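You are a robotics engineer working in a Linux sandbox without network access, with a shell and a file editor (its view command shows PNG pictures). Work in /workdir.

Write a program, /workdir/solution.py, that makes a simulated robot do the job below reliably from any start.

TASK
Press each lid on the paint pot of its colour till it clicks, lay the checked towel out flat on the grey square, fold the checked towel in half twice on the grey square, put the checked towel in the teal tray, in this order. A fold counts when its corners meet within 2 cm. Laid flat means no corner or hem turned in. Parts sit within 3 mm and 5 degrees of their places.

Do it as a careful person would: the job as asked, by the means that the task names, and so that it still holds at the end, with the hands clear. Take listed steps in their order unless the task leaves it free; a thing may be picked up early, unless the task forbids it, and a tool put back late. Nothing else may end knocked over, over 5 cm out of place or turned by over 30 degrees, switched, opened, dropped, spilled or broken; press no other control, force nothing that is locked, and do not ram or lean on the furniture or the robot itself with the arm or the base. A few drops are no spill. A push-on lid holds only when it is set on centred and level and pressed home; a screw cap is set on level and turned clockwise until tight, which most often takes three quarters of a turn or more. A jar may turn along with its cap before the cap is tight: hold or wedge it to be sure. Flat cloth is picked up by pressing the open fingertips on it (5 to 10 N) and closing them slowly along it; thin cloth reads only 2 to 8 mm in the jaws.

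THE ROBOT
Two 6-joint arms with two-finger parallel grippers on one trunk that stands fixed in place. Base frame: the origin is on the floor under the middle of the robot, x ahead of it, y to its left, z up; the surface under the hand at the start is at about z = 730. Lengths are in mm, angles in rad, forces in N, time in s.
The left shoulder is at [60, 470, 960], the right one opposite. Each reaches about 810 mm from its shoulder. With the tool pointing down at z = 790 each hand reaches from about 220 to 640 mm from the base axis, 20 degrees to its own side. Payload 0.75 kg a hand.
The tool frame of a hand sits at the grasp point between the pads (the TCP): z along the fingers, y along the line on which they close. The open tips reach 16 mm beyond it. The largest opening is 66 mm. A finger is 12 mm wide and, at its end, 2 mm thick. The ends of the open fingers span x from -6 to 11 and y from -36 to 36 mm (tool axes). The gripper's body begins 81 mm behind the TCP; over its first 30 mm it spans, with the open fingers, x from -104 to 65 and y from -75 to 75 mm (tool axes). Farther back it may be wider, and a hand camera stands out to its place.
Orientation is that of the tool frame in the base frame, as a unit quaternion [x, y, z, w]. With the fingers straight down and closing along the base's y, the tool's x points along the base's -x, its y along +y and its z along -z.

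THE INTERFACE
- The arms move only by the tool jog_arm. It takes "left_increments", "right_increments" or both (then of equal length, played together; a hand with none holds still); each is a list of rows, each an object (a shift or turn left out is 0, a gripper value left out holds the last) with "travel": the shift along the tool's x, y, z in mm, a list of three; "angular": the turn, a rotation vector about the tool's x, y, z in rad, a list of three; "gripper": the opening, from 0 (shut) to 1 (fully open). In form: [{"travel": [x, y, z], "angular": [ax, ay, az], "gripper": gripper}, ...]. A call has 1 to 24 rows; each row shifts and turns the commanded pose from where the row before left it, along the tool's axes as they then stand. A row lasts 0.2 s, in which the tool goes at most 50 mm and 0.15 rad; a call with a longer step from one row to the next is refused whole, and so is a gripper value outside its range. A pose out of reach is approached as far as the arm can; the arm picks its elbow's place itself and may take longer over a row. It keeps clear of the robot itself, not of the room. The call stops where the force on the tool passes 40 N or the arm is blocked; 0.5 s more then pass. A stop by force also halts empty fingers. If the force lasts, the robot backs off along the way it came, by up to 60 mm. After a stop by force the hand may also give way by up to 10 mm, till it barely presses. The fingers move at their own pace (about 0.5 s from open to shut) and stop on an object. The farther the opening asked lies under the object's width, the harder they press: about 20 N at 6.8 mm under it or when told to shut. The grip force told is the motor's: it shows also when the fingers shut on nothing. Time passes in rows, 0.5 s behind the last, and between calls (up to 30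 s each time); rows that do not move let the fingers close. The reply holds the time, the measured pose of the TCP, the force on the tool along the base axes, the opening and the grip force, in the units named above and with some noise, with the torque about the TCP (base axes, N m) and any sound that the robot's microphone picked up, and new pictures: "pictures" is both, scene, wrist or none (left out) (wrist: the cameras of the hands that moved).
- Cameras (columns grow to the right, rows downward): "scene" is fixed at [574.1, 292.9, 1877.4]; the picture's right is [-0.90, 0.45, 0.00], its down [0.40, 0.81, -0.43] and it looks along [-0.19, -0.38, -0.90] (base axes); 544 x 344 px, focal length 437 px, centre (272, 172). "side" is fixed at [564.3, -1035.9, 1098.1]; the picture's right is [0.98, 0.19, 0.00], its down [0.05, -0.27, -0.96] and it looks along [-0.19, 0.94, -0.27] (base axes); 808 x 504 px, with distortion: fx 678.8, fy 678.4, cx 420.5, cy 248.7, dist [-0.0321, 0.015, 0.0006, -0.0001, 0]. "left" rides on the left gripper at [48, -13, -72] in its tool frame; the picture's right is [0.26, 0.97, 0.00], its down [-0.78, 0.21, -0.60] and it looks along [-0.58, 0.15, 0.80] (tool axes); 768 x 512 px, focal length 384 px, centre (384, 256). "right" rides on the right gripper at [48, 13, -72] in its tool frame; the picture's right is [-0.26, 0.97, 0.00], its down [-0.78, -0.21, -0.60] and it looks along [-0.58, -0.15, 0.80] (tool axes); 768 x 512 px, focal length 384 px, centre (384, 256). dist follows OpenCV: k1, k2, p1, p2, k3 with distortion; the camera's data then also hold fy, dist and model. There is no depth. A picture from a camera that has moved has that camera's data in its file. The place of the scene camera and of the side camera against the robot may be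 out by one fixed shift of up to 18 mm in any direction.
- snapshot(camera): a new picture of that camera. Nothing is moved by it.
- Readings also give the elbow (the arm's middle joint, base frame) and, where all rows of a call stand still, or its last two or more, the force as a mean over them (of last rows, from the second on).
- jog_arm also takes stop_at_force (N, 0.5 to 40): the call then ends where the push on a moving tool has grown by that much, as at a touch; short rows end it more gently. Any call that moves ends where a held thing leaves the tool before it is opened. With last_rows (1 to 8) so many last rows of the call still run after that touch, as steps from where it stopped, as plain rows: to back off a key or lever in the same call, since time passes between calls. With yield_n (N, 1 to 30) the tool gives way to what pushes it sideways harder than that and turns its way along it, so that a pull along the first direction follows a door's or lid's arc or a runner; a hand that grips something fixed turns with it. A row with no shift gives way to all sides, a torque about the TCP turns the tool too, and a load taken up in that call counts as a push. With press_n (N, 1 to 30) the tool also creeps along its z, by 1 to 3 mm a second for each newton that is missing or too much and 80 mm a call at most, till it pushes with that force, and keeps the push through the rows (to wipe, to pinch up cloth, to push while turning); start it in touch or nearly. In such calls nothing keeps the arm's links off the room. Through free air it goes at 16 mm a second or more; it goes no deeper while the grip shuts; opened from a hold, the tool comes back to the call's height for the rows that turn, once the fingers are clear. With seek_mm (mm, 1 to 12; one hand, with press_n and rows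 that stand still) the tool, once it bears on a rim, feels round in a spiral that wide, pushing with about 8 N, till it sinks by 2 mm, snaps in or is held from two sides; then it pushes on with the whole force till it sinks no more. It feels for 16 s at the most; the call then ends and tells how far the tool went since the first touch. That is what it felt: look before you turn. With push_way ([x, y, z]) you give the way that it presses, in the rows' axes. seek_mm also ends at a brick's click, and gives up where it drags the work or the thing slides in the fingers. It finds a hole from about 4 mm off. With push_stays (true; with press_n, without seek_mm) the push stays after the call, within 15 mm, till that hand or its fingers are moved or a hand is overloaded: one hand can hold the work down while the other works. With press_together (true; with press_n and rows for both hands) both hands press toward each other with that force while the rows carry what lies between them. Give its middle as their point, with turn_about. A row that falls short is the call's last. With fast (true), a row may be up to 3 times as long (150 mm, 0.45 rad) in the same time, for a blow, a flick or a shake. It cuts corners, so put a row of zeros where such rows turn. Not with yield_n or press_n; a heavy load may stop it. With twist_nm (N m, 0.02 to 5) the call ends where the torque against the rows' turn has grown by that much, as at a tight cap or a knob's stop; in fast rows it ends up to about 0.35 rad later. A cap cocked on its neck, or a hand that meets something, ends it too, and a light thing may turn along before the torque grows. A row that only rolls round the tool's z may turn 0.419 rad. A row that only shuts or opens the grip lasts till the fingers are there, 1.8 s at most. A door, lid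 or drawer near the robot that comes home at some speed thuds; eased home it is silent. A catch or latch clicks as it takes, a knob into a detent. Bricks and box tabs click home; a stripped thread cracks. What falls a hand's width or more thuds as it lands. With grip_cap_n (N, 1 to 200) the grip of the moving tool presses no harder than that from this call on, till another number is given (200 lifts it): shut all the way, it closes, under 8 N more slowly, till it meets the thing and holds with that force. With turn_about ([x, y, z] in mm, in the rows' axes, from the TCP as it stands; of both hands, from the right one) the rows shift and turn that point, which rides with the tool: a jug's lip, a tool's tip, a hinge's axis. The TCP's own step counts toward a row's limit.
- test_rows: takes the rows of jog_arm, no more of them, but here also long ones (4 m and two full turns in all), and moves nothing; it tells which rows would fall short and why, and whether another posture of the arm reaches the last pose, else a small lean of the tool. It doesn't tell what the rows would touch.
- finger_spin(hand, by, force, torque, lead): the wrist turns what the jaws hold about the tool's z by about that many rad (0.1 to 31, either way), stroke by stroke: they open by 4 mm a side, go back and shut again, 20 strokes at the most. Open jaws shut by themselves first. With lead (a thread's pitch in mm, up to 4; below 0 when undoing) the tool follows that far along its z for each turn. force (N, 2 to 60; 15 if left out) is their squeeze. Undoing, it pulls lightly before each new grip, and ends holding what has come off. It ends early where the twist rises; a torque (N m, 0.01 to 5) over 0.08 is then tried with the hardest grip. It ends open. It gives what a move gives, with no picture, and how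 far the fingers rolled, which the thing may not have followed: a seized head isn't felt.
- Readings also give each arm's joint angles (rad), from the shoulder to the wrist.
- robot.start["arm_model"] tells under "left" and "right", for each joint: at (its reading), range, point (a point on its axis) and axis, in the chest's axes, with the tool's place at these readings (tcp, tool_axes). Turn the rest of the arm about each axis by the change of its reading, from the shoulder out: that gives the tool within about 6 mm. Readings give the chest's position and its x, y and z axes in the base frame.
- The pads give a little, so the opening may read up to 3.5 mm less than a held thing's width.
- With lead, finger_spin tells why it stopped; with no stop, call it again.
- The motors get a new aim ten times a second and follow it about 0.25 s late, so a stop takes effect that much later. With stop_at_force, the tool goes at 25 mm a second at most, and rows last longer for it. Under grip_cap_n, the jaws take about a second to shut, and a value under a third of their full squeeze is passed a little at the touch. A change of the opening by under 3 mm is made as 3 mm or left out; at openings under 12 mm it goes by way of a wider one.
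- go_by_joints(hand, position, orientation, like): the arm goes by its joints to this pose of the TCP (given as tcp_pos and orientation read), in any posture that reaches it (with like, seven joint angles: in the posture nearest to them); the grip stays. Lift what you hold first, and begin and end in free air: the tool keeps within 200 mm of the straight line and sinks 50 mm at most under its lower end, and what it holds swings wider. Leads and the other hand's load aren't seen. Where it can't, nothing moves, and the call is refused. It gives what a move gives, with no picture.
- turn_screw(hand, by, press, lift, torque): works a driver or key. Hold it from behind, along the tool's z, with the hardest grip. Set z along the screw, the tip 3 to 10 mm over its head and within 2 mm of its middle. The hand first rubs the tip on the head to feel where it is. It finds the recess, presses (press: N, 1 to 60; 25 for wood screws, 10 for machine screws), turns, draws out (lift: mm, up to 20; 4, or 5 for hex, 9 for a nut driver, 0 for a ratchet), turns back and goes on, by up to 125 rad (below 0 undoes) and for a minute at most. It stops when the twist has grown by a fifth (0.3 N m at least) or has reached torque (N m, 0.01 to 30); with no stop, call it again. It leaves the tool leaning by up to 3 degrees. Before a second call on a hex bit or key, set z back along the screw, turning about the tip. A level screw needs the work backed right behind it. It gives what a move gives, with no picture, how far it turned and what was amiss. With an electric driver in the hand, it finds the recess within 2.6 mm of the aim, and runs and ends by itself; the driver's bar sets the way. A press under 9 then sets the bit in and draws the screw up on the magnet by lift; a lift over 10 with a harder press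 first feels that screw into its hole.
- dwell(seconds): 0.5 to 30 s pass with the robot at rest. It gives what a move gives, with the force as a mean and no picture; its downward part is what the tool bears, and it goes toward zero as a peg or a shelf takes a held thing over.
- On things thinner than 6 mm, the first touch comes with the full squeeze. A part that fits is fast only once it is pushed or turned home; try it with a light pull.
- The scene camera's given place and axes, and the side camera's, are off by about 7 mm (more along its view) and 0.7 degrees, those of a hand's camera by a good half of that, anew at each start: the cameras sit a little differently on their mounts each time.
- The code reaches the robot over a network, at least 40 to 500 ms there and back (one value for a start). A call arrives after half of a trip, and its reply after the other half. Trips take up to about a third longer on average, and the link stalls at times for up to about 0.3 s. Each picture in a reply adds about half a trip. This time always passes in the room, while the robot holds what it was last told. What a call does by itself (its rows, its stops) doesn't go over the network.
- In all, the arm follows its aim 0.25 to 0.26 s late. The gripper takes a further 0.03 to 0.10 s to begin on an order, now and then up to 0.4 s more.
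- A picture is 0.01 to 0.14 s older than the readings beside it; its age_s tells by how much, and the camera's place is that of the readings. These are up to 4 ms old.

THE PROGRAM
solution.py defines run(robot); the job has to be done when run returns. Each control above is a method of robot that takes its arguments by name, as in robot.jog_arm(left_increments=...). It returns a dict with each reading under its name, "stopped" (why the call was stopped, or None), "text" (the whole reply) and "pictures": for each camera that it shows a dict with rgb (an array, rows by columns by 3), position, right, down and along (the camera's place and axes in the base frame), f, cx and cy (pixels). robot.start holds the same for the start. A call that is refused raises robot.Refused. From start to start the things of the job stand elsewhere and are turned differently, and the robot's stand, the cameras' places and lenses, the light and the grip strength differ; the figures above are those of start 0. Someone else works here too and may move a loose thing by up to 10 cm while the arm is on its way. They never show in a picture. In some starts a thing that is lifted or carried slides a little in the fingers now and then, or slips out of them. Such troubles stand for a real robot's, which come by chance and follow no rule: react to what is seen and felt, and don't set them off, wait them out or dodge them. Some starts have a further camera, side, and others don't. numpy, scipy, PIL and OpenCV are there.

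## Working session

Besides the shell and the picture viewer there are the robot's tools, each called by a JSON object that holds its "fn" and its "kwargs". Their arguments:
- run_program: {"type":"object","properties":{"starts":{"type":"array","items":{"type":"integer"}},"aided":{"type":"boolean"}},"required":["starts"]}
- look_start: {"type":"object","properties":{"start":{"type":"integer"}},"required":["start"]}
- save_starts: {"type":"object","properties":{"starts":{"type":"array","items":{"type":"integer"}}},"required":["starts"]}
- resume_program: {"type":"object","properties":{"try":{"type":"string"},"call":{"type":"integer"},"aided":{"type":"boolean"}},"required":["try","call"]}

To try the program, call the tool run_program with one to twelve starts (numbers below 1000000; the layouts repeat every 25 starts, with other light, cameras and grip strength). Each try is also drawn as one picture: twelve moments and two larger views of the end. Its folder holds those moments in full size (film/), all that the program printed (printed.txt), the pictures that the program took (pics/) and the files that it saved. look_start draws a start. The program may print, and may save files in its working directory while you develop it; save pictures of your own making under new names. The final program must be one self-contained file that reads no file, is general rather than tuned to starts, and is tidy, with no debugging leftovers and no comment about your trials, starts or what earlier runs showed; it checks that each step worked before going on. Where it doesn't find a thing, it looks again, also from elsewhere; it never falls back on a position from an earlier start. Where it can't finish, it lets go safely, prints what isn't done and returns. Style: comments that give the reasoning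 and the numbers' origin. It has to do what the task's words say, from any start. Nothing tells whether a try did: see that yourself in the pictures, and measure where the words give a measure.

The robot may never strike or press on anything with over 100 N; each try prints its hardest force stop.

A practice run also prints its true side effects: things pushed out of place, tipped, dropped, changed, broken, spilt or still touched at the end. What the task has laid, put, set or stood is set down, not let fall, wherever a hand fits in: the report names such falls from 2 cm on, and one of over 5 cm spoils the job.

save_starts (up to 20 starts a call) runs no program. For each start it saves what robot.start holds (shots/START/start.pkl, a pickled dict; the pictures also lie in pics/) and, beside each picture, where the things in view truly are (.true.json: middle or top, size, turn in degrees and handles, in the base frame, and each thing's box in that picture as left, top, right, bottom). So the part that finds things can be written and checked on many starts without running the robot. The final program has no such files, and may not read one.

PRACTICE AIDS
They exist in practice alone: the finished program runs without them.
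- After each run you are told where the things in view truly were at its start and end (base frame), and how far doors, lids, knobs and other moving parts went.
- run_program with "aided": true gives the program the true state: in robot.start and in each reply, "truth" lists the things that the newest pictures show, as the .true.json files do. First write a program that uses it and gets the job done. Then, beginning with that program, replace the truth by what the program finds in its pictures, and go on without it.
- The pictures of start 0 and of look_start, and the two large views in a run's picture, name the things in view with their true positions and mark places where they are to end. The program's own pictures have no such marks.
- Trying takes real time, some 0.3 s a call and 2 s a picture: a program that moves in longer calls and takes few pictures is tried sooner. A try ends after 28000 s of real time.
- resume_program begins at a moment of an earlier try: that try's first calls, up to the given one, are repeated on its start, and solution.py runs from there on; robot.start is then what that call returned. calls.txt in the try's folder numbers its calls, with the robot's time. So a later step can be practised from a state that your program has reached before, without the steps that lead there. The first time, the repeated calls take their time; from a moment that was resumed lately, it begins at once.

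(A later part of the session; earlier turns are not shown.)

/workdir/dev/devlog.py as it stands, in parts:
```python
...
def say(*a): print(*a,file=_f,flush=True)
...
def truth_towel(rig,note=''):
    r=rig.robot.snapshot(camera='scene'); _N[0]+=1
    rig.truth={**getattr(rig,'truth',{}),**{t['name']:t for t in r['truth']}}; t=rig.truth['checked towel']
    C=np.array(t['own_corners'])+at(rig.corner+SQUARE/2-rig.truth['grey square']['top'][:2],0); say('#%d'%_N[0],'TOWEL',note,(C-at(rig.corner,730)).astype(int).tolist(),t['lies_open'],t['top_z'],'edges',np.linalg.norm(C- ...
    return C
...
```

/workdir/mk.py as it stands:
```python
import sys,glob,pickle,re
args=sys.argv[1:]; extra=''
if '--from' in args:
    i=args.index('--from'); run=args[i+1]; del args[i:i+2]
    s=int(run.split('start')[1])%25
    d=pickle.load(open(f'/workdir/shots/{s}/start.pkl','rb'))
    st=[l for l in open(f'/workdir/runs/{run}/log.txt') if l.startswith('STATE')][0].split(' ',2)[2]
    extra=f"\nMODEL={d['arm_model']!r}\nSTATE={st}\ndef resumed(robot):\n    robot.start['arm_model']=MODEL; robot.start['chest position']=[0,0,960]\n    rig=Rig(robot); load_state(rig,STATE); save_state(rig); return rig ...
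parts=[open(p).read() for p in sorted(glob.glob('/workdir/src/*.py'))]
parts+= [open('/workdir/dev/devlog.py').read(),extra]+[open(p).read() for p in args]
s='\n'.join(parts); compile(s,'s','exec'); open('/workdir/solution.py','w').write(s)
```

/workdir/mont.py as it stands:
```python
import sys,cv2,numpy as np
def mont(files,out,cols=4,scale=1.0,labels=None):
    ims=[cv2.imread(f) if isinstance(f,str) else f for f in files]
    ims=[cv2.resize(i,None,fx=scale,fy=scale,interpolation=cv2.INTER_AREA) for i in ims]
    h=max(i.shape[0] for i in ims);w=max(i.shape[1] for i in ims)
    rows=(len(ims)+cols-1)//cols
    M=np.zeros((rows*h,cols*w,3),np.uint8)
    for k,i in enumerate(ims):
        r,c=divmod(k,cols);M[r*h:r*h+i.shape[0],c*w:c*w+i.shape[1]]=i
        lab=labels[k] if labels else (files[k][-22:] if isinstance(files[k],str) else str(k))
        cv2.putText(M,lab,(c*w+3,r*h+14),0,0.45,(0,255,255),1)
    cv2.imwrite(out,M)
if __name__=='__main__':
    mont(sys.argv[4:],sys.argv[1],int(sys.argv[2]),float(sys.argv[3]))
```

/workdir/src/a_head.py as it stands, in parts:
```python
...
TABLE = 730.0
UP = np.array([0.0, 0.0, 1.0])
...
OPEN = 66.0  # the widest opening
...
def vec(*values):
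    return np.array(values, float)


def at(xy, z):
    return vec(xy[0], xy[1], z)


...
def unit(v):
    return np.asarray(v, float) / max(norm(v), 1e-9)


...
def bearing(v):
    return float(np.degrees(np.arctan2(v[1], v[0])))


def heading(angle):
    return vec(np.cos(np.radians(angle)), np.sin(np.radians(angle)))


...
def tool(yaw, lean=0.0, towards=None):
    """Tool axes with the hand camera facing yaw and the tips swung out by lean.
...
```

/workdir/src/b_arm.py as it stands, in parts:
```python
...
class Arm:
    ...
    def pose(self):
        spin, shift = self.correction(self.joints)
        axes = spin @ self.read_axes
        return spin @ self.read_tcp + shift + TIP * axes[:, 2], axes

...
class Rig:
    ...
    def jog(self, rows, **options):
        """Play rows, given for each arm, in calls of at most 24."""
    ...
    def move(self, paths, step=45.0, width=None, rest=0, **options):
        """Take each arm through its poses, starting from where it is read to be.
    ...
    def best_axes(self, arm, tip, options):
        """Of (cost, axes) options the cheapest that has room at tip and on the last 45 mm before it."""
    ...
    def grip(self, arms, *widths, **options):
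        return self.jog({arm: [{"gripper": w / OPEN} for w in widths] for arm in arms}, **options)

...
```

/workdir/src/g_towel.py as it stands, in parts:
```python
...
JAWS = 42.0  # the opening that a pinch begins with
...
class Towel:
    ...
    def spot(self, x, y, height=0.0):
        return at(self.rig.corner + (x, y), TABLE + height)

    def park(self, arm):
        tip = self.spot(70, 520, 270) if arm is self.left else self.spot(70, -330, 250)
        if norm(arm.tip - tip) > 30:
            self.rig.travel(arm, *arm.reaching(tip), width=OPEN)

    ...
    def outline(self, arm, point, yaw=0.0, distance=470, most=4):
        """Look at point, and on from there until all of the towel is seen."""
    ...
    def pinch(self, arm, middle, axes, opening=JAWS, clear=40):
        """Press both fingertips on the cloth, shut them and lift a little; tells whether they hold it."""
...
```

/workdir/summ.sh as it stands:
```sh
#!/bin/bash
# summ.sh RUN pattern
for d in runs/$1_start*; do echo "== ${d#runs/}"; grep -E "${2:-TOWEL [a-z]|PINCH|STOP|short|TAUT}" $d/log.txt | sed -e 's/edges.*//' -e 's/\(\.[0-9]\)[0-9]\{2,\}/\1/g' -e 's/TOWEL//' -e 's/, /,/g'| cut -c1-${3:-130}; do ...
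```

{"fn": "run_program", "kwargs": {"starts": [0,1,5,8,9,23], "aided": true}}

```text
start 0: the program ran to its end; ended at 255 s after 115 calls; force stops 0; side effects: none; picture: runs/020_start0/film.png
truly, at the start (base frame, mm): four-pot paint set middle [411.0, -517.0, 750.0], turned -90.0 degrees; blue paint lid middle [272.0, -402.0, 735.0], turned -98.0 degrees; yellow paint lid middle [425.0, -298.0, 735.0], turned 15.0 degrees; purple paint lid middle [397.0, -446.0, 735.0], turned -85.0 degrees; orange paint lid middle [451.0, -447.0, 735.0], turned 83.0 degrees; checked towel middle [320.0, -221.0, 747.0], its own corners [[232.0, -80.0, 749.0], [248.0, -161.0, 731.0], [428.0, -328.0, 731.0], [377.0, -182.0, 746.0]], 28% lying open; grey square top [430.0, 195.0, 730.0], turned -90.0 degrees; towel tray top [572.0, -260.0, 734.0], turned -90.0 degrees; teal tray middle [572.0, -260.0, 742.0], turned -90.0 degrees
truly, at the end (base frame, mm): four-pot paint set middle [411.0, -517.0, 750.0], turned -90.0 degrees; blue paint lid middle [272.0, -402.0, 735.0], turned -98.0 degrees; yellow paint lid middle [425.0, -298.0, 735.0], turned 15.0 degrees; purple paint lid middle [397.0, -446.0, 735.0], turned -85.0 degrees; orange paint lid middle [451.0, -447.0, 735.0], turned 83.0 degrees; checked towel middle [395.0, 275.0, 742.0], its own corners [[459.0, 313.0, 736.0], [212.0, 296.0, 748.0], [535.0, 325.0, 731.0], [349.0, 146.0, 731.0]], 33% lying open; grey square top [430.0, 195.0, 730.0], turned -90.0 degrees; towel tray top [572.0, -260.0, 734.0], turned -90.0 degrees; yellow t-shirt middle [397.0, 599.0, 782.0], its own corners (two of the hem, then the upper outer ends) [[494.0, 630.0, 779.0], [491.0, 566.0, 785.0], [425.0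, 544.0, 780.0], [418.0, 655.0, 780.0]], the middle of its top edge [496.0, 600.0, 777.0], 27% lying open; folded yellow t-shirt middle [415.0, 593.0, 760.0], turned -89.0 degrees; folded yellow t-shirt middle [410.0, 597.0, 740.0], turned -91.0 degrees; teal tray middle [572.0, -260.0, 742.0], turned -90.0 degrees
truly, parts that move: second window handle turns from 0 (shut) to 90 (open) degrees: 0 at the start, 0 to 0 on the way, 0 at the end

start 1: the program ran to its end; ended at 471 s after 240 calls; force stops 0; side effects: none; picture: runs/020_start1/film.png
truly, at the start (base frame, mm): four-pot paint set middle [391.0, -479.0, 750.0], turned -90.0 degrees; blue paint lid middle [469.0, -233.0, 735.0], turned 13.0 degrees; yellow paint lid middle [595.0, -445.0, 735.0], turned 146.0 degrees; purple paint lid middle [307.0, -344.0, 735.0], turned -155.0 degrees; orange paint lid middle [468.0, -413.0, 735.0], turned -115.0 degrees; checked towel middle [331.0, -221.0, 753.0], its own corners [[260.0, -90.0, 731.0], [276.0, -141.0, 735.0], [401.0, -334.0, 735.0], [346.0, -191.0, 767.0]], 23% lying open; grey square top [480.0, 195.0, 730.0], turned -90.0 degrees; towel tray top [622.0, -260.0, 734.0], turned -90.0 degrees; teal tray middle [622.0, -260.0, 742.0], turned -90.0 degrees
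truly, at the end (base frame, mm): four-pot paint set middle [391.0, -479.0, 750.0], turned -90.0 degrees; blue paint lid middle [469.0, -233.0, 735.0], turned 13.0 degrees; yellow paint lid middle [595.0, -445.0, 735.0], turned 146.0 degrees; purple paint lid middle [307.0, -344.0, 735.0], turned -155.0 degrees; orange paint lid middle [468.0, -413.0, 735.0], turned -115.0 degrees; checked towel middle [388.0, 130.0, 734.0], its own corners [[280.0, -48.0, 753.0], [516.0, -57.0, 731.0], [506.0, 337.0, 731.0], [268.0, 309.0, 749.0]], 87% lying open; grey square top [480.0, 195.0, 730.0], turned -90.0 degrees; towel tray top [622.0, -260.0, 734.0], turned -90.0 degrees; teal tray middle [622.0, -260.0, 742.0], turned -90.0 degrees
truly, parts that move: second window handle turns from 0 (shut) to 90 (open) degrees: 0 at the start, 0 to 0 on the way, 0 at the end

start 5: the program ran to its end; ended at 231 s after 133 calls; force stops 0; side effects: none; picture: runs/020_start5/film.png
truly, at the start (base frame, mm): four-pot paint set middle [348.0, -509.0, 750.0], turned -90.0 degrees; blue paint lid middle [296.0, -439.0, 735.0], turned 49.0 degrees; yellow paint lid middle [639.0, -464.0, 735.0], turned -133.0 degrees; purple paint lid middle [258.0, -296.0, 735.0], turned -173.0 degrees; orange paint lid middle [450.0, -329.0, 735.0], turned -91.0 degrees; checked towel middle [313.0, -244.0, 750.0], its own corners [[232.0, -110.0, 737.0], [254.0, -179.0, 731.0], [419.0, -340.0, 731.0], [367.0, -208.0, 773.0]], 24% lying open; grey square top [480.0, 195.0, 730.0], turned -90.0 degrees; towel tray top [622.0, -260.0, 734.0], turned -90.0 degrees
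truly, at the end (base frame, mm): four-pot paint set middle [348.0, -509.0, 750.0], turned -90.0 degrees; blue paint lid middle [296.0, -439.0, 735.0], turned 49.0 degrees; yellow paint lid middle [639.0, -464.0, 735.0], turned -133.0 degrees; purple paint lid middle [251.0, -292.0, 735.0], turned -156.0 degrees; orange paint lid middle [450.0, -329.0, 735.0], turned -91.0 degrees; checked towel middle [448.0, 293.0, 742.0], its own corners [[414.0, 390.0, 738.0], [266.0, 375.0, 739.0], [495.0, 382.0, 731.0], [472.0, 235.0, 733.0]], 36% lying open; grey square top [480.0, 195.0, 730.0], turned -90.0 degrees; towel tray top [622.0, -260.0, 734.0], turned -90.0 degrees; yellow t-shirt middle [447.0, 599.0, 782.0], its own corners (two of the hem, then the upper outer ends) [[544.0, 630.0, 779.0], [541.0, 565.0, 785.0], [475.0, 543.0, 780.0], [469.0, 655.0, 780.0]], the middle of its top edge [546.0, 600.0, 777.0], 27% lying open; folded yellow t-shirt middle [465.0, 593.0, 760.0], turned -89.0 degrees; folded yellow t-shirt middle [460.0, 597.0, 740.0], turned -91.0 degrees; teal tray middle [622.0, -260.0, 742.0], turned -90.0 degrees
truly, parts that move: second window handle turns from 0 (shut) to 90 (open) degrees: 0 at the start, 0 to 0 on the way, 0 at the end

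start 8: the program ran to its end; ended at 198 s after 103 calls; force stops 0; side effects: brush towel is still touched; picture: runs/020_start8/film.png
truly, at the start (base frame, mm): four-pot paint set middle [544.0, -447.0, 750.0], turned -88.0 degrees; blue paint lid middle [339.0, -495.0, 735.0], turned 86.0 degrees; yellow paint lid middle [502.0, -310.0, 735.0], turned 79.0 degrees; purple paint lid middle [357.0, -427.0, 735.0], turned -39.0 degrees; orange paint lid middle [508.0, -376.0, 735.0], turned 50.0 degrees; checked towel middle [386.0, -189.0, 748.0], its own corners [[302.0, -46.0, 733.0], [334.0, -117.0, 731.0], [462.0, -287.0, 731.0], [511.0, -155.0, 735.0]], 31% lying open; grey square top [530.0, 245.0, 730.0], turned -90.0 degrees; towel tray top [669.0, -220.0, 734.0], turned -91.0 degrees
truly, at the end (base frame, mm): four-pot paint set middle [544.0, -447.0, 750.0], turned -88.0 degrees; blue paint lid middle [339.0, -495.0, 735.0], turned 86.0 degrees; yellow paint lid middle [502.0, -310.0, 735.0], turned 79.0 degrees; purple paint lid middle [357.0, -427.0, 735.0], turned -39.0 degrees; orange paint lid middle [508.0, -376.0, 735.0], turned 50.0 degrees; checked towel middle [533.0, 182.0, 736.0], its own corners [[565.0, -57.0, 761.0], [446.0, 126.0, 731.0], [571.0, 422.0, 740.0], [413.0, 246.0, 743.0]], 45% lying open; grey square top [530.0, 245.0, 730.0], turned -90.0 degrees; towel tray top [669.0, -220.0, 734.0], turned -91.0 degrees; teal tray middle [669.0, -220.0, 742.0], turned -91.0 degrees

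start 9: the program ran to its end; ended at 384 s after 196 calls; force stops 0; side effects: none; picture: runs/020_start9/film.png
truly, at the start (base frame, mm): four-pot paint set middle [422.0, -487.0, 750.0], turned -93.0 degrees; blue paint lid middle [269.0, -422.0, 735.0], turned 26.0 degrees; yellow paint lid middle [251.0, -360.0, 735.0], turned 175.0 degrees; purple paint lid middle [320.0, -336.0, 735.0], turned 146.0 degrees; orange paint lid middle [365.0, -410.0, 735.0], turned -167.0 degrees; checked towel middle [384.0, -223.0, 750.0], its own corners [[333.0, -113.0, 731.0], [300.0, -173.0, 731.0], [474.0, -338.0, 737.0], [407.0, -223.0, 787.0]], 23% lying open; grey square top [480.0, 195.0, 730.0], turned -90.0 degrees; towel tray top [600.0, -249.0, 734.0], turned -82.0 degrees; teal tray middle [600.0, -249.0, 742.0], turned -82.0 degrees
truly, at the end (base frame, mm): four-pot paint set middle [422.0, -487.0, 750.0], turned -93.0 degrees; blue paint lid middle [269.0, -422.0, 735.0], turned 26.0 degrees; yellow paint lid middle [251.0, -360.0, 735.0], turned 175.0 degrees; purple paint lid middle [320.0, -336.0, 735.0], turned 146.0 degrees; orange paint lid middle [365.0, -410.0, 735.0], turned -167.0 degrees; checked towel middle [471.0, 108.0, 738.0], its own corners [[520.0, -111.0, 731.0], [393.0, -34.0, 736.0], [518.0, 237.0, 750.0], [493.0, 231.0, 731.0]], 57% lying open; grey square top [480.0, 195.0, 730.0], turned -90.0 degrees; towel tray top [600.0, -249.0, 734.0], turned -82.0 degrees; yellow t-shirt middle [447.0, 599.0, 782.0], its own corners (two of the hem, then the upper outer ends) [[544.0, 630.0, 779.0], [541.0, 566.0, 785.0], [475.0, 544.0, 780.0], [468.0, 655.0, 780.0]], the middle of its top edge [546.0, 600.0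, 777.0], 27% lying open; folded yellow t-shirt middle [465.0, 593.0, 760.0], turned -89.0 degrees; teal tray middle [600.0, -249.0, 742.0], turned -82.0 degrees; folded yellow t-shirt middle [460.0, 597.0, 740.0], turned -91.0 degrees

start 23: the program ran to its end; ended at 252 s after 125 calls; force stops 0; side effects: none; picture: runs/020_start23/film.png
truly, at the start (base frame, mm): four-pot paint set middle [387.0, -367.0, 750.0], turned -105.0 degrees; blue paint lid middle [331.0, -265.0, 735.0], turned -172.0 degrees; yellow paint lid middle [540.0, -304.0, 735.0], turned 102.0 degrees; purple paint lid middle [342.0, -174.0, 735.0], turned 37.0 degrees; orange paint lid middle [596.0, -364.0, 735.0], turned 131.0 degrees; checked towel middle [367.0, -84.0, 749.0], its own corners [[272.0, 28.0, 731.0], [284.0, -21.0, 731.0], [474.0, -173.0, 731.0], [376.0, -51.0, 770.0]], 24% lying open; grey square top [530.0, 345.0, 730.0], turned -90.0 degrees; towel tray top [624.0, -70.0, 734.0], turned -79.0 degrees; teal tray middle [624.0, -70.0, 742.0], turned -79.0 degrees
truly, at the end (base frame, mm): four-pot paint set middle [387.0, -367.0, 750.0], turned -105.0 degrees; blue paint lid middle [331.0, -265.0, 735.0], turned -172.0 degrees; yellow paint lid middle [540.0, -304.0, 735.0], turned 102.0 degrees; purple paint lid middle [342.0, -174.0, 735.0], turned 38.0 degrees; orange paint lid middle [596.0, -364.0, 735.0], turned 131.0 degrees; checked towel middle [386.0, 311.0, 736.0], its own corners [[306.0, 85.0, 736.0], [410.0, 301.0, 731.0], [540.0, 495.0, 732.0], [294.0, 449.0, 734.0]], 48% lying open; grey square top [530.0, 345.0, 730.0], turned -90.0 degrees; towel tray top [624.0, -71.0, 734.0], turned -79.0 degrees; teal tray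 middle [624.0, -71.0, 742.0], turned -79.0 degrees
truly, parts that move: door lever turns from 0 (shut) to 40 (open) degrees: -0 at the start, -0 to -0 on the way, -0 at the end; second window handle turns from 0 (shut) to 90 (open) degrees: 0 at the start, 0 to 0 on the way, 0 at the end
```

```bash
cd /workdir; ./summ.sh 020 "TOWEL [a-gi-z]|TOWEL hem|PINCH|STOP|TAUT"; cat > outl.py <<'E'
import sys,glob,subprocess
run,key=sys.argv[1],sys.argv[2]; fs=[]
for d in sorted(glob.glob(f'/workdir/runs/{run}_start*')):
    want=False
    for l in open(d+'/log.txt'):
        if key in l: want=True
        if l.startswith('OUTLINE') and want: fs.append(f'{d[9:]}/o{int(l.split()[1]):03d}.png'); want=False
subprocess.run(['python3','mont.py','tmp/m.png',sys.argv[3],sys.argv[4]]+fs)
E
python3 outl.py 020 'TOWEL ears' 3 0.6
```

```text
== 020_start0
PINCH left [ 84.9 -63.8] 5.4 13.9
#37  drawn [[101,561,51],[80,521,12],[77,238,1],[115,398,1]] 0.29 793.0 
PINCH left [ 52.1 264.4] 2.4 19.1
#61  drawn [[63,120,13],[104,249,1],[108,565,7],[70,381,3]] 0.3 773.0 
PINCH right [ 61.7 158.6] 2.4 20.6
TAUT 419.3 [ 9.7  9.9  8.9 11.1 11.5 13.6 16.7]
#80  diag [[107,-6,253],[82,136,62],[111,476,201],[69,265,174]] 0.17 995.0 
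#83  ears [[295,2,24],[111,126,10],[262,462,1],[214,267,2]] 0.45 765.0 
PINCH left [140.6 136.1] 2.1 20.4
#102 run/stretch l t=229/607 [ 380.3  284.7 1051.6] roll -0.8 lean 1 F [-1  1 -1] w 2.1 19.7 STOP  the held thing left the tool; t
#102 run/stretch r t=229/607 [ 371.5  -50.6 1055.4] roll -7.8 lean 14 F [ 0  0 -1] w 0.0 16.2 STOP  the held thing left the tool; 
TAUT 344.7 [61.1 65.6 67.  -0.6  8.8]
#104  hem [[221,374,92],[189,382,341],[330,409,1],[154,210,1]] 0.3 1071.0 
#107  laid [[278,398,6],[48,391,40],[355,410,1],[169,231,1]] 0.33 782.0 
#115  flat [[279,398,6],[32,381,18],[355,410,1],[169,231,1]] 0.33 781.0 
== 020_start1
PINCH left [ 51.8 -35.5] 4.2 3.2
#45  drawn [[103,531,37],[71,504,1],[133,147,1],[64,237,1]] 0.35 772.0 
PINCH left [107.5 176.9] 2.5 24.0
#67  drawn [[81,208,28],[150,223,4],[96,538,33],[105,459,3]] 0.29 770.0 
PINCH right [150.  249.6] 2.3 24.0
TAUT 331.6 [10.  10.4 11.9 10.7 11.7 15.1 18. ]
#86  diag [[5,5,91],[66,20,210],[104,367,257],[107,256,247]] 0.24 1002.0 
#89  ears [[91,-10,7],[251,14,1],[287,351,28],[295,249,14]] 0.47 775.0 
PINCH left [277.7  -9.4] 0.0 18.6
PINCH left [272.9  -9.8] 2.0 23.9
#124  drawn [[98,458,1],[62,468,1],[81,249,11],[125,248,12]] 0.29 788.0 
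PINCH right [119.  284.2] 2.2 24.6
TAUT 347.1 [11.2 12.  11.4 11.9 11.7 10.  10.4 11.1 10.4 12.7 15.5 22. ]
#148  diag [[70,353,95],[86,327,185],[51,-47,273],[119,5,48]] 0.2 1003.0 
#151  ears [[170,381,46],[228,351,8],[250,-18,36],[143,57,2]] 0.57 777.0 
#168 run/take_tip/pinch l t=339/835 [482.5 -62.4 747.8] roll 0.8 lean 27 F [ 2 -2  0] w 0.0 18.7 STOP  the held thing left the too
PINCH left [259.9  23.2] 0.0 18.7
PINCH left [258.   16.3] 1.8 24.1
#182  drawn [[100,109,2],[51,294,7],[92,542,1],[55,374,19]] 0.4 769.0 
PINCH right [111.2 144. ] 3.2 2.9
TAUT 459.3 [11.5  9.3 10.3  9.4 10.3  9.8 10.9 12.4 15.4 17.7]
#204  diag [[88,-1,268],[85,170,105],[71,484,231],[65,289,82]] 0.15 1000.0 
#207  ears [[276,18,36],[158,177,7],[259,486,1],[129,301,20]] 0.43 767.0 
PINCH left [157.4 285.7] 2.2 18.6
TAUT 332.0 [11.1 11.8 12.5 18.1]
#227  hem [[192,26,339],[192,16,103],[191,387,100],[183,370,328]] 0.14 1069.0 
#230  laid [[56,52,23],[285,28,1],[275,421,1],[36,381,16]] 0.83 757.0 
#240  flat [[50,37,23],[285,28,1],[276,422,1],[38,394,19]] 0.87 753.0 
== 020_start23
PINCH left [ 16.2 -55.9] 2.5 32.8
#41  drawn [[101,532,20],[100,429,1],[86,137,1],[142,229,3]] 0.42 775.0 
PINCH left [ 72.1 169. ] 2.8 6.5
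#65  drawn [[74,60,7],[164,187,1],[94,526,20],[35,344,3]] 0.49 750.0 
PINCH right [70.6 98.9] 2.0 32.8
TAUT 448.7 [ 8.5  9.8 10.4 13.2 16.7]
#82  diag [[75,-12,248],[87,168,80],[103,495,264],[101,310,75]] 0.16 994.0 
#85  ears [[258,-10,23],[138,141,10],[287,471,32],[137,300,4]] 0.44 764.0 
#99 run/take_tip/pinch l t=207/567 [447.2 360.8 753.9] roll -0.2 lean 1 F [0 1 0] w 0.0 25.1 STOP  the held thing left the tool; t
PINCH left [168.4 293.8] 0.0 25.1
PINCH left [171. 294.] 2.2 33.6
TAUT 317.4 [ 5.8 11.2 16.2]
#112  hem [[161,15,330],[179,231,220],[233,393,109],[178,374,339]] 0.18 1070.0 
#117  laid [[24,35,28],[130,236,1],[258,431,4],[27,373,26]] 0.45 758.0 
#125  flat [[26,20,6],[130,236,1],[260,430,2],[14,384,4]] 0.48 755.0 
== 020_start5
PINCH left [ 32.1 -71.1] 6.3 24.7
#41  drawn [[117,542,46],[51,478,1],[127,185,1],[67,304,1]] 0.32 779.0 
PINCH left [ 55.3 191.4] 2.4 33.0
#65  drawn [[68,132,1],[86,209,1],[83,567,1],[116,460,1]] 0.37 771.0 
PINCH right [ 56.4 164.2] 2.8 4.6
TAUT 417.7 [ 9.7  9.4 10.6  9.9 10.4 14.7 16.2 19.7]
#85  diag [[86,-22,266],[91,134,46],[99,479,181],[108,344,155]] 0.14 998.0 
#88  ears [[277,-14,31],[106,121,13],[221,455,1],[247,339,4]] 0.5 766.0 
#104 run/take_tip/pinch l t=188/508 [354.7  39.8 753.7] roll -0.2 lean 0 F [ 3 -3  0] w 0.0 25.9 STOP  the held thing left the too
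PINCH left [130.  125.3] 0.0 25.9
PINCH left [132.3 119.1] 2.1 33.2
#113 run/carry r t=203/553 [426.8 -34.4 908. ] roll 0.3 lean 5 F [-5 -7 -1] w 0.0 25.6 STOP  the held thing left the tool; the com
#113 run/carry l t=203/553 [423.9 253.8 897.7] roll -0.4 lean 1 F [0 0 1] w 1.8 32.8 STOP  the held thing left the tool; the comma
TAUT 384.6 [ 9.2 10.  10.1  9.8  8.7  9.2  8.9  7.5]
#122  hem [[88,287,5],[175,398,178],[257,454,1],[243,316,3]] 0.41 908.0 
#125  laid [[184,475,9],[29,433,27],[265,466,1],[242,320,3]] 0.36 775.0 
#133  flat [[184,475,8],[36,460,9],[265,467,1],[242,320,3]] 0.36 774.0 
== 020_start8
PINCH left [ 52.  -54.8] 2.8 9.7
#41  drawn [[82,546,4],[128,416,10],[70,113,1],[112,254,1]] 0.34 768.0 
PINCH left [ 62.8 149. ] 2.4 29.7
#63  drawn [[93,89,1],[34,198,1],[97,529,14],[105,320,32]] 0.37 762.0 
PINCH right [ 99.7 122.1] 2.8 4.0
TAUT 462.9 [10.5 10.7  9.9  8.6 11.5 11.  13.6 15.3 18.1]
#84  diag [[94,-31,270],[80,165,121],[105,495,246],[96,300,84]] 0.15 1000.0 
#87  ears [[283,-17,35],[174,169,1],[291,491,19],[162,311,2]] 0.4 765.0 
PINCH left [181.9 184. ] 0.0 23.6
== 020_start9
PINCH left [ 92.6 -60.5] 6.7 18.4
#37  drawn [[93,544,48],[58,460,2],[18,141,10],[121,348,1]] 0.44 793.0 
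PINCH left [ 37.5 185. ] 2.6 3.3
#59  drawn [[58,189,4],[70,194,19],[99,524,53],[30,317,6]] 0.27 783.0 
PINCH right [ 75.8 214.8] 4.6 7.7
TAUT 338.7 [11.5 12.  10.2  7.1 16.1]
#76  diag [[92,6,263],[93,7,264],[96,374,264],[64,138,220]] 0.22 1000.0 
#79  ears [[278,5,29],[279,-2,29],[282,349,30],[222,123,22]] 0.28 769.0 
PINCH left [274.9  14.7] 4.1 6.2
#102  drawn [[85,514,22],[76,523,25],[108,350,1],[33,313,2]] 0.31 791.0 
PINCH right [173.1 318.9] 0.0 24.0
PINCH right [173.6 317.2] 0.0 23.1
PINCH right [170.2 323.9] 0.0 23.1
PINCH left [173.3 303.8] 3.2 29.7
#160  drawn [[164,237,13],[43,199,8],[94,476,9],[121,481,1]] 0.36 767.0 
PINCH right [129.9 274.9] 2.0 29.7
TAUT 356.9 [12.1 11.1 11.1  9.3 10.8  9.7  9.4  9.7 10.9 10.5 13.1 18. ]
#184  diag [[59,-36,253],[86,19,79],[108,286,235],[129,290,154]] 0.23 1011.0 
#187  ears [[250,-4,14],[162,48,6],[291,314,17],[262,315,1]] 0.5 773.0 
```

View /workdir/tmp/m.png

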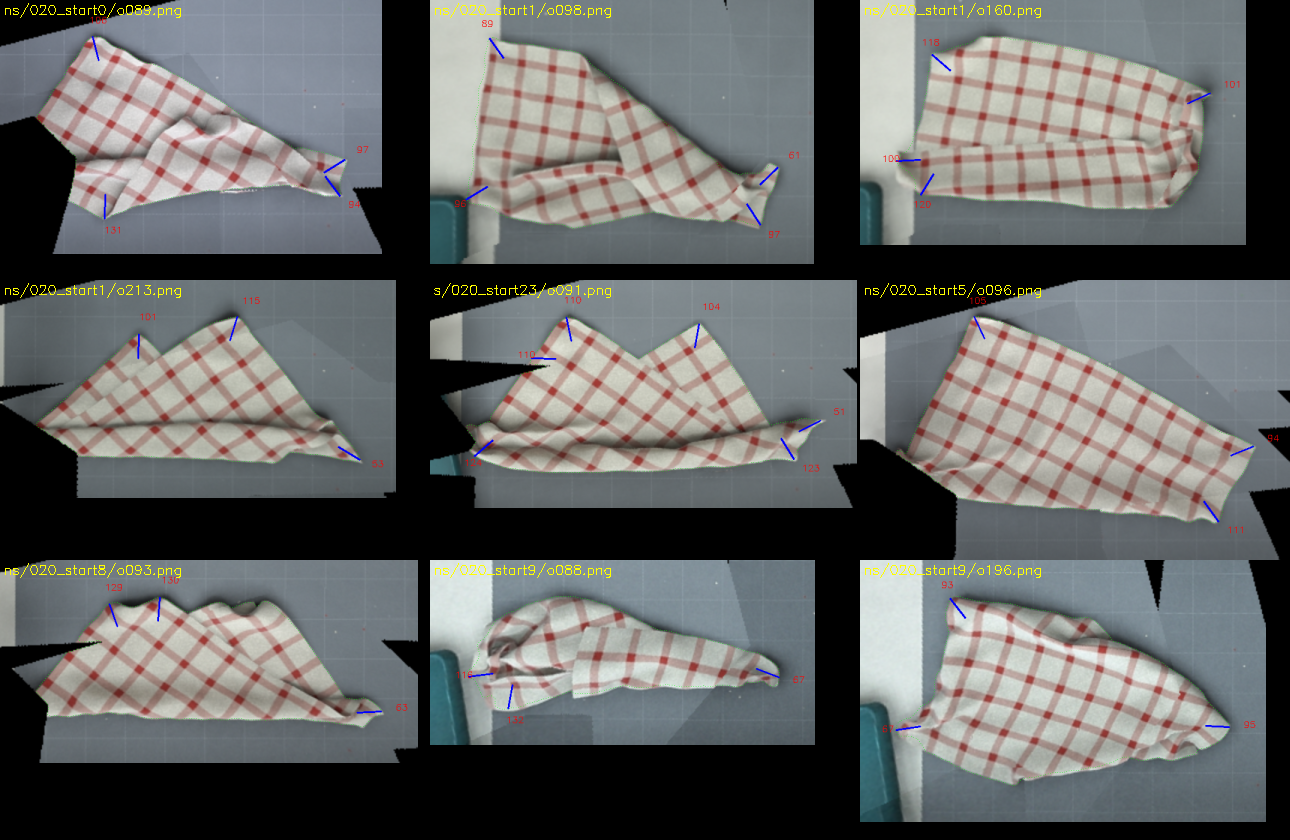

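```bash
cd /workdir && python3 mont.py tmp/m.png 2 1.0 runs/020_start1/o239.png runs/020_start23/o124.png runs/020_start0/o114.png runs/020_start1/film/11*.png; grep -B12 -A3 "^#102" runs/020_start0/log.txt | cut -c1-250 | tail -22
```

```text
#95 run/take_tip/pinch l t=211/557 [318.3  53.5 731.6] roll -0.6 lean 1 F [-3  6 11] w 42.6 0.9 
#96 run/take_tip/pinch l t=217/574 [319.7  51.1 731.7] roll -1.2 lean 1 F [-1  4  8] w 3.6 2.7 
#97 run/take_tip/pinch l t=219/580 [313.4  61.2 753.2] roll 1.0 lean 1 F [ 2 -4 -2] w 2.1 20.4 
PINCH left [140.6 136.1] 2.1 20.4
#98 run/carry r t=223/595 [ 356.    -8.5 1048.7] roll -7.0 lean 14 F [ 0 22 -3] w 2.7 20.0 
#98 run/carry l t=223/595 [ 365.8  233.9 1048.5] roll -3.5 lean 4 F [  1 -22  -2] w 2.4 20.2 
#99 run/stretch l t=224/598 [ 364.7  237.  1050.4] roll -3.6 lean 4 F [  3 -28   2] w 2.4 19.7 
#99 run/stretch r t=224/598 [ 353.2  -11.4 1050. ] roll -6.8 lean 14 F [ 6 32  3] w 2.4 20.6 
#100 run/stretch l t=226/600 [ 364.6  240.8 1050.5] roll -3.9 lean 5 F [  4 -31   1] w 2.4 20.5 
#100 run/stretch r t=226/600 [ 350.6  -14.3 1050.6] roll -6.7 lean 15 F [ 5 35  3] w 2.1 19.9 
#101 run/stretch l t=227/603 [ 364.4  246.1 1050. ] roll -4.2 lean 5 F [  4 -32   2] w 2.4 20.2 
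#101 run/stretch r t=227/603 [ 348.6  -19.4 1051.6] roll -6.7 lean 15 F [ 6 35  3] w 1.8 19.5 
#102 run/stretch l t=229/607 [ 380.3  284.7 1051.6] roll -0.8 lean 1 F [-1  1 -1] w 2.1 19.7 STOP  the held thing left the tool; the commanded
#102 run/stretch r t=229/607 [ 371.5  -50.6 1055.4] roll -7.8 lean 14 F [ 0  0 -1] w 0.0 16.2 STOP  the held thing left the tool; the commanded
#103 run/stretch l t=230/610 [ 380.6  289.8 1049.8] roll -0.8 lean 1 F [ 4 -2  2] w 2.1 20.2 
#103 run/stretch r t=230/610 [ 371.1  -54.8 1051.8] roll -7.5 lean 13 F [5 7 2] w 0.0 16.2 
TAUT 344.76115092131215 [61.1 65.6 67.  -0.6  8.8]
```

View /workdir/tmp/m.png

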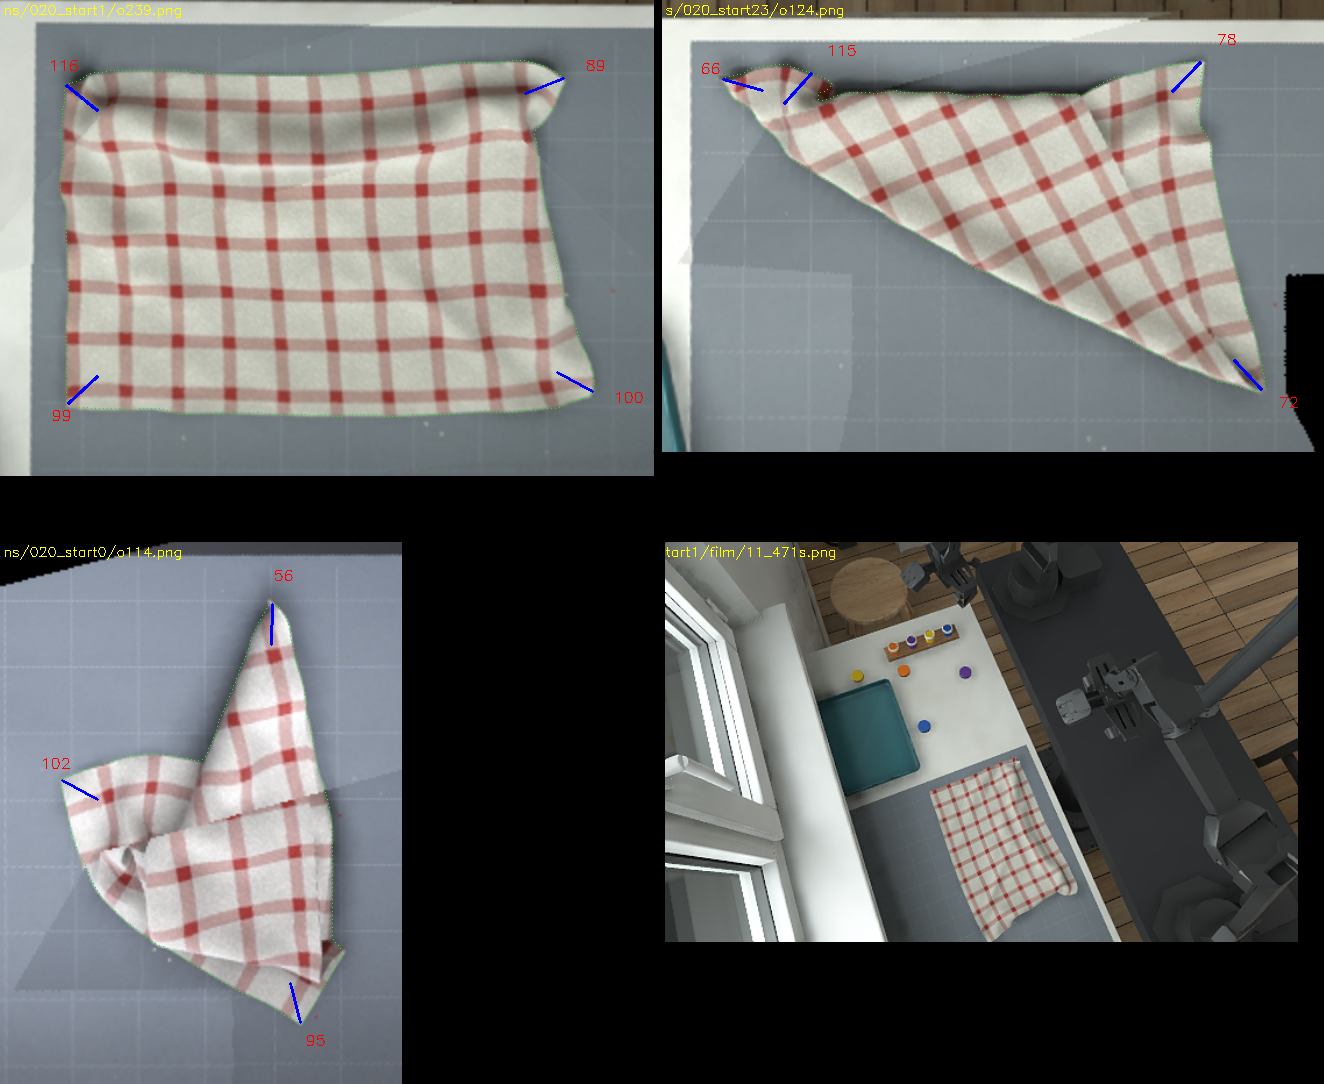

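```bash
cd /workdir && grep -E "^#22[7-9]|^#23[0-2]" runs/020_start1/log.txt | cut -c1-160; sed -n '229,232p' runs/020_start1/calls.txt | cut -c1-200
cat > dev/e17.py <<'E'
def spread_out(T,ways,far=28):
    rig=T.rig; arms=list(ways)
    rig.jog({a:[{}]*4 for a in arms},press_n=4)
    rig.jog({a:[{"gripper":JAWS/OPEN},{},{}] for a in arms},press_n=4)
    truth_towel(rig,'opened')
    rig.jog({a:[{"travel":(a.read_axes.T@at(heading(ways[a])*far/5,0)).tolist()}]*5 for a in arms},press_n=4)
    truth_towel(rig,'wiped')
    rig.move({a:(a.tip+70*UP,a.pose()[1]) for a in arms},step=20); T.twist={}
def crease(T,spots,way,end,hang):
    rig=T.rig
    for a,(p,yaw) in spots.items():
        ax=rig.best_axes(a,at(p,TABLE),[(abs(l),tool(yaw,l)) for l in range(-42,43,3)])
        if not T.pinch(a,p,ax): say('MISS')
    H={a:a.pose() for a in spots}; mid=np.mean([h[0][:2] for h in H.values()],0)
    def to(st): return {a:[(at(h[0][:2]-mid+end-way*back,TABLE+z),h[1]) for back,z in st] for a,h in H.items()}
    rig.move({a:(at(h[0],TABLE+hang+25),h[1]) for a,h in H.items()},step=20); truth_towel(rig,'hung')
    rig.move(to([(hang+70,hang+20)]),step=20,rest=3)
    rig.move(to([(hang-50,hang-30),(20,15),(0,9)]),step=15); truth_towel(rig,'laid')
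    rig.grip(list(spots),16)
    rig.move({a:[(a.tip+at(way*25,4),h[1]),(a.tip+at(way*30,70),h[1])] for a,h in H.items()},step=12)
    return truth_towel(rig,'folded')
def run(robot):
    rig=resumed(robot); L,R=rig.left,rig.right; T=Towel(rig)
    spread_out(T,{R:-135,L:135}); T.park(R)
    o=T.outline(L,T.spot(100,230)); C=truth_towel(rig,'flat')[:,:2]
    r,l=(C[0]+C[1])/2,(C[2]+C[3])/2; u=unit(l-r)
    C=crease(T,{R:(r+22*u,bearing(u)),L:(l-22*u,bearing(-u))},vec(-1,0),T.spot(70,230)[:2],140)[:,:2]
    T.park(R); o=T.outline(L,T.spot(120,230))
    (cx,cy),size,ang=cv2.minAreaRect(o.edge.astype(np.float32)); say('RECT',vec(cx,cy)-rig.corner,size,ang)
    u=unit(C[2]+C[3]-C[0]-C[1])
    C=crease(T,{L:(vec(cx,cy),bearing(u)-90)},vec(0,-1),T.spot(120,60)[:2],200)
    o=T.outline(L,T.spot(120,150))
E
python3 mk.py dev/e17.py --from 020_start1
```

```text
#227 TOWEL hem [[192, 26, 339], [192, 16, 103], [191, 387, 100], [183, 370, 328]] 0.14 1069.0 edges [236.2 371.  228.8 344.3]
#228 run/carry r t=447/1115 [ 581.1  -44.8 1005.3] roll -3.4 lean 39 F [-6 -4 -2] w 3.2 3.0 
#228 run/carry l t=447/1115 [ 578.2  282.9 1008.1] roll 3.9 lean 10 F [-7  1 -4] w 2.2 18.4 
#229 run/carry r t=452/1132 [283.3 -39.5 737.4] roll -0.8 lean 1 F [1 1 1] w 3.2 2.8 
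#229 run/carry l t=452/1132 [283.7 283.4 736.6] roll 0.8 lean 1 F [ 1 -1  2] w 2.2 18.5 
#230 TOWEL laid [[56, 52, 23], [285, 28, 1], [275, 421, 1], [36, 381, 16]] 0.83 757.0 edges [232.3 393.2 242.8 329.7]
#231 run/let_go/grip l t=458/1145 [281.7 284.8 734.8] roll 0.8 lean 1 F [ 0 -1  2] w 42.2 0.1 
#231 run/let_go/grip r t=458/1145 [282.2 -41.  734.5] roll -0.8 lean 1 F [0 0 1] w 42.2 0.0 
#232 run/let_go l t=459/1147 [281.  285.8 803.7] roll 1.1 lean 1 F [-1  0 -2] w 42.2 0.1 
#232 run/let_go r t=459/1147 [281.1 -41.9 803.2] roll -0.9 lean 1 F [ 0 -1 -3] w 42.2 0.0 
229 451.7 s jog_arm
230 451.8 s snapshot
231 457.5 s jog_arm
232 458.9 s jog_arm
```

{"fn": "resume_program", "kwargs": {"try": "020_start1", "call": 229, "aided": true}}

```text
start 1: the program ran to its end; ended at 568 s after 60 calls; force stops 0; side effects: none; picture: runs/021_start1/film.png
truly, at the start (base frame, mm): four-pot paint set middle [391.0, -479.0, 750.0], turned -90.0 degrees; blue paint lid middle [469.0, -233.0, 735.0], turned 13.0 degrees; yellow paint lid middle [595.0, -445.0, 735.0], turned 146.0 degrees; purple paint lid middle [307.0, -344.0, 735.0], turned -155.0 degrees; orange paint lid middle [468.0, -413.0, 735.0], turned -115.0 degrees; checked towel middle [331.0, -221.0, 753.0], its own corners [[260.0, -90.0, 731.0], [276.0, -141.0, 735.0], [401.0, -334.0, 735.0], [346.0, -191.0, 767.0]], 23% lying open; grey square top [480.0, 195.0, 730.0], turned -90.0 degrees; towel tray top [622.0, -260.0, 734.0], turned -90.0 degrees; teal tray middle [622.0, -260.0, 742.0], turned -90.0 degrees
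truly, at the end (base frame, mm): four-pot paint set middle [391.0, -479.0, 750.0], turned -90.0 degrees; blue paint lid middle [469.0, -233.0, 735.0], turned 13.0 degrees; yellow paint lid middle [595.0, -445.0, 735.0], turned 146.0 degrees; purple paint lid middle [307.0, -344.0, 735.0], turned -155.0 degrees; orange paint lid middle [468.0, -413.0, 735.0], turned -115.0 degrees; checked towel middle [359.0, 88.0, 739.0], its own corners [[286.0, -78.0, 743.0], [380.0, 127.0, 731.0], [348.0, 280.0, 731.0], [416.0, 181.0, 731.0]], 39% lying open; grey square top [480.0, 195.0, 730.0], turned -90.0 degrees; towel tray top [622.0, -260.0, 734.0], turned -90.0 degrees; teal tray middle [622.0, -260.0, 742.0], turned -90.0 degrees
truly, parts that move: second window handle turns from 0 (shut) to 90 (open) degrees: 0 at the start, 0 to 0 on the way, 0 at the end
```

```bash
cd /workdir; cut -c1-175 runs/021_start1/log.txt | grep -v "view_of\|travel"; python3 mont.py tmp/m.png 3 0.8 runs/021_start1/o*.png runs/021_start1/film/{04,05,06,08,09,10}*.png
```

```text
STATE 0 {'corner': [228.93, -89.95], 'left': [0.00785, -0.00407, 0.00041, 0.00212, 0.00452, -0.02213, 0.00087, 0.00447, 0.00041, 3.19107, -2.69331, -2.90013, 3.50062, -2.49231
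#1 run/spread_out r t=453/1413 [283.2 -39.7 729.8] roll -0.8 lean 1 F [-1 -2  8] w 3.2 3.0 
#1 run/spread_out l t=453/1413 [283.8 283.6 733.2] roll 0.9 lean 1 F [-1  2 14] w 2.2 18.8 
#2 run/spread_out r t=454/1416 [285.  -39.7 729.8] roll -0.9 lean 1 F [2 1 9] w 41.9 0.1 
#2 run/spread_out l t=454/1416 [283.4 284.5 733.6] roll 1.0 lean 1 F [ 3 -1  6] w 41.9 0.0 
#3 TOWEL opened [[43, 33, 18], [290, 31, 1], [266, 424, 1], [21, 365, 14]] 0.85 753.0 edges [247.6 393.7 252.3 332.8]
#4 run/spread_out r t=456/1422 [266.3 -58.3 730.1] roll -0.7 lean 1 F [4 7 6] w 42.2 0.2 
#4 run/spread_out l t=456/1422 [263.9 301.  733.8] roll 1.0 lean 1 F [ 3 -5  7] w 42.2 0.0 
#5 TOWEL wiped [[28, 20, 21], [284, 40, 1], [246, 429, 1], [1, 381, 14]] 0.9 751.0 edges [257.6 390.9 250.  362.1]
#6 run/spread_out r t=458/1426 [261.8 -63.8 790.4] roll -1.2 lean 1 F [-1 -1 -2] w 42.2 0.1 
#6 run/spread_out l t=458/1426 [258.9 305.4 799.3] roll 0.9 lean 1 F [-2  0 -3] w 42.2 0.0 
OUTLINE 11 102165 [([24, 14], 59, 122), ([279, 40], 140, 97), ([242, 425], -119, 101), ([9, 393], -69, 108)]
#12 TOWEL flat [[24, 15, 21], [283, 40, 1], [246, 426, 1], [-3, 390, 14]] 0.93 751.0 edges [261.  387.8 251.9 376. ]
#14 run/crease/pinch r t=473/1441 [382.8 -38.4 743.7] roll 0.0 lean 0 F [-4 -5  0] w 42.0 0.0 
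#15 run/crease/pinch r t=474/1442 [382.9 -39.9 733.4] roll -0.6 lean 1 F [0 2 1] w 42.0 0.1 
#16 run/crease/pinch r t=476/1445 [383.9 -38.7 729.6] roll -0.9 lean 1 F [-1 -4 13] w 42.2 0.9 
#17 run/crease/pinch r t=482/1455 [381.6 -36.9 729.3] roll -0.8 lean 1 F [-2 -2 10] w 2.0 1.4 
#18 run/crease/pinch r t=484/1458 [379.9 -45.1 754.6] roll 0.8 lean 1 F [-1  0 -3] w 0.0 19.1 
PINCH right [151.7  49.4] 0.0 19.1
MISS
#20 run/crease/pinch l t=489/1463 [351.2 296.8 742.6] roll -0.2 lean 0 F [1 0 2] w 42.0 0.1 
#21 run/crease/pinch l t=490/1465 [353.6 295.9 734.4] roll 0.4 lean 0 F [-2  3 10] w 42.0 0.2 
#22 run/crease/pinch l t=492/1467 [353.8 295.5 734.4] roll 0.5 lean 1 F [-4  3 10] w 42.0 0.1 
#23 run/crease/pinch l t=498/1482 [355.3 294.5 734.4] roll 0.7 lean 1 F [-2  2  9] w 4.3 2.8 
#24 run/crease/pinch l t=500/1486 [348.3 296.9 755.9] roll -0.3 lean 0 F [ 2 -2 -2] w 2.2 23.9 
PINCH left [123.3 386.1] 2.2 23.9
#25 run/crease r t=502/1490 [380.4 -45.4 887.6] roll 0.9 lean 1 F [-1 -1 -3] w 0.0 18.6 
#25 run/crease l t=502/1490 [348.2 295.  893.4] roll -0.5 lean 1 F [-1  1 -3] w 2.2 24.2 
#26 TOWEL hung [[22, 104, 20], [282, 136, 1], [94, 391, 52], [101, 387, 49]] 0.59 903.0 edges [262.6 320.9   8.6 295.2]
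#27 run/crease r t=504/1496 [451.4 -37.9 888. ] roll 1.0 lean 1 F [-4 -3  0] w 0.0 19.2  right hand out of reach, approached as far as the arm can: row 5 (row 5: the arm is st
#27 run/crease l t=504/1496 [437.4 305.  895. ] roll -0.5 lean 1 F [-5  2 -1] w 2.2 24.0  right hand out of reach, approached as far as the arm can: row 5 (row 5: the arm is s
#28 run/crease r t=505/1502 [408.6 -31.3 841.7] roll 0.0 lean 0 F [6 9 0] w 0.0 19.0 
#28 run/crease l t=505/1502 [376.  310.1 838.3] roll -0.3 lean 0 F [ 4 -2 -2] w 2.2 23.9 
#29 run/crease r t=508/1509 [338.1 -27.  748. ] roll -0.1 lean 0 F [0 0 1] w 0.0 19.3 
#29 run/crease l t=508/1509 [302.3 312.5 748.3] roll 0.4 lean 0 F [2 0 2] w 2.2 23.4 
#30 run/crease r t=509/1512 [315.6 -32.5 735.3] roll 0.3 lean 0 F [ 4  6 -2] w 0.0 19.0 
#30 run/crease l t=509/1512 [282.2 308.6 740.3] roll -0.2 lean 0 F [1 0 3] w 2.2 24.2 
#31 TOWEL laid [[22, 168, 21], [276, 140, 1], [138, 424, 1], [133, 405, 7]] 0.51 775.0 edges [256.3 315.8  20.5 262.1]
#32 run/crease/grip r t=515/1529 [314.  -32.5 736.2] roll 0.4 lean 0 F [ 2  5 -3] w 16.0 0.0 
#32 run/crease/grip l t=515/1529 [279.8 308.9 738.8] roll -0.6 lean 1 F [ 0 -1  2] w 16.2 0.5 
#33 run/crease r t=517/1534 [284.6 -31.1 805.3] roll 0.3 lean 1 F [ 0 -1 -3] w 16.0 0.1 
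#33 run/crease l t=517/1534 [249.7 308.9 806.6] roll -0.2 lean 0 F [ 0  1 -4] w 16.2 0.0 
#34 TOWEL folded [[22, 168, 21], [276, 142, 1], [139, 425, 1], [133, 405, 7]] 0.52 774.0 edges [256.1 314.4  21.7 262.1]
OUTLINE 41 56198 [([24, 164], 34, 126), ([272, 143], 150, 96), ([146, 445], -108, 95), ([21, 400], -22, 82)]
RECT [114.6 260.2] (235.72030639648438, 332.84002685546875) 19.985708236694336
#43 run/crease/pinch l t=535/1559 [343.6 170.6 743.7] roll -0.2 lean 0 F [ 1 -1  2] w 41.9 0.0 
#44 run/crease/pinch l t=536/1562 [344.2 171.7 732.9] roll 0.3 lean 0 F [-3  3  2] w 41.9 0.0 
#45 run/crease/pinch l t=538/1567 [346.2 169.7 732.8] roll -0.1 lean 1 F [-4  4 12] w 42.2 0.9 
#46 run/crease/pinch l t=544/1587 [347.6 167.9 732.7] roll -0.3 lean 1 F [-3  3 10] w 4.9 2.5 
#47 run/crease/pinch l t=545/1592 [338.1 173.5 754.4] roll 0.2 lean 1 F [ 3 -3 -3] w 2.0 23.3 
PINCH left [114.6 260.2] 2.0 23.3
#48 run/crease l t=548/1605 [337.8 172.2 955.9] roll 0.4 lean 1 F [ 0  0 -3] w 2.0 24.0 
#49 TOWEL hung [[27, 277, 158], [122, 223, 1], [123, 430, 1], [179, 288, 1]] 0.23 967.0 edges [191.3 207.  152.6 218.8]
#50 run/crease l t=550/1620 [349.1 240.5 949.9] roll 0.1 lean 1 F [ 4 -3 -1] w 2.1 24.3 
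#51 run/crease l t=556/1650 [352.7 -16.3 736.9] roll 0.8 lean 1 F [-4  6  3] w 2.1 23.7 
#52 run/crease l t=557/1654 [353.4 -25.7 734.2] roll 0.8 lean 1 F [-5  8  3] w 2.1 23.9 
#53 TOWEL laid [[63, 16, 14], [151, 221, 1], [115, 373, 2], [186, 275, 1]] 0.38 764.0 edges [223.5 156.2 121.  287. ]
#54 run/crease/grip l t=559/1663 [352.8 -25.5 733.1] roll 0.8 lean 1 F [ 2 -2  1] w 16.0 0.0 
#55 run/crease l t=561/1672 [351.3 -59.3 808.2] roll -0.1 lean 0 F [-4  7  1] w 16.0 0.2 
#56 TOWEL folded [[56, 7, 13], [150, 212, 1], [118, 365, 1], [186, 266, 1]] 0.39 765.0 edges [225.8 156.3 120.1 290. ]
OUTLINE 60 42225 [([41, 12], 54, 69), ([249, 202], -167, 112), ([117, 361], -89, 99)]
```

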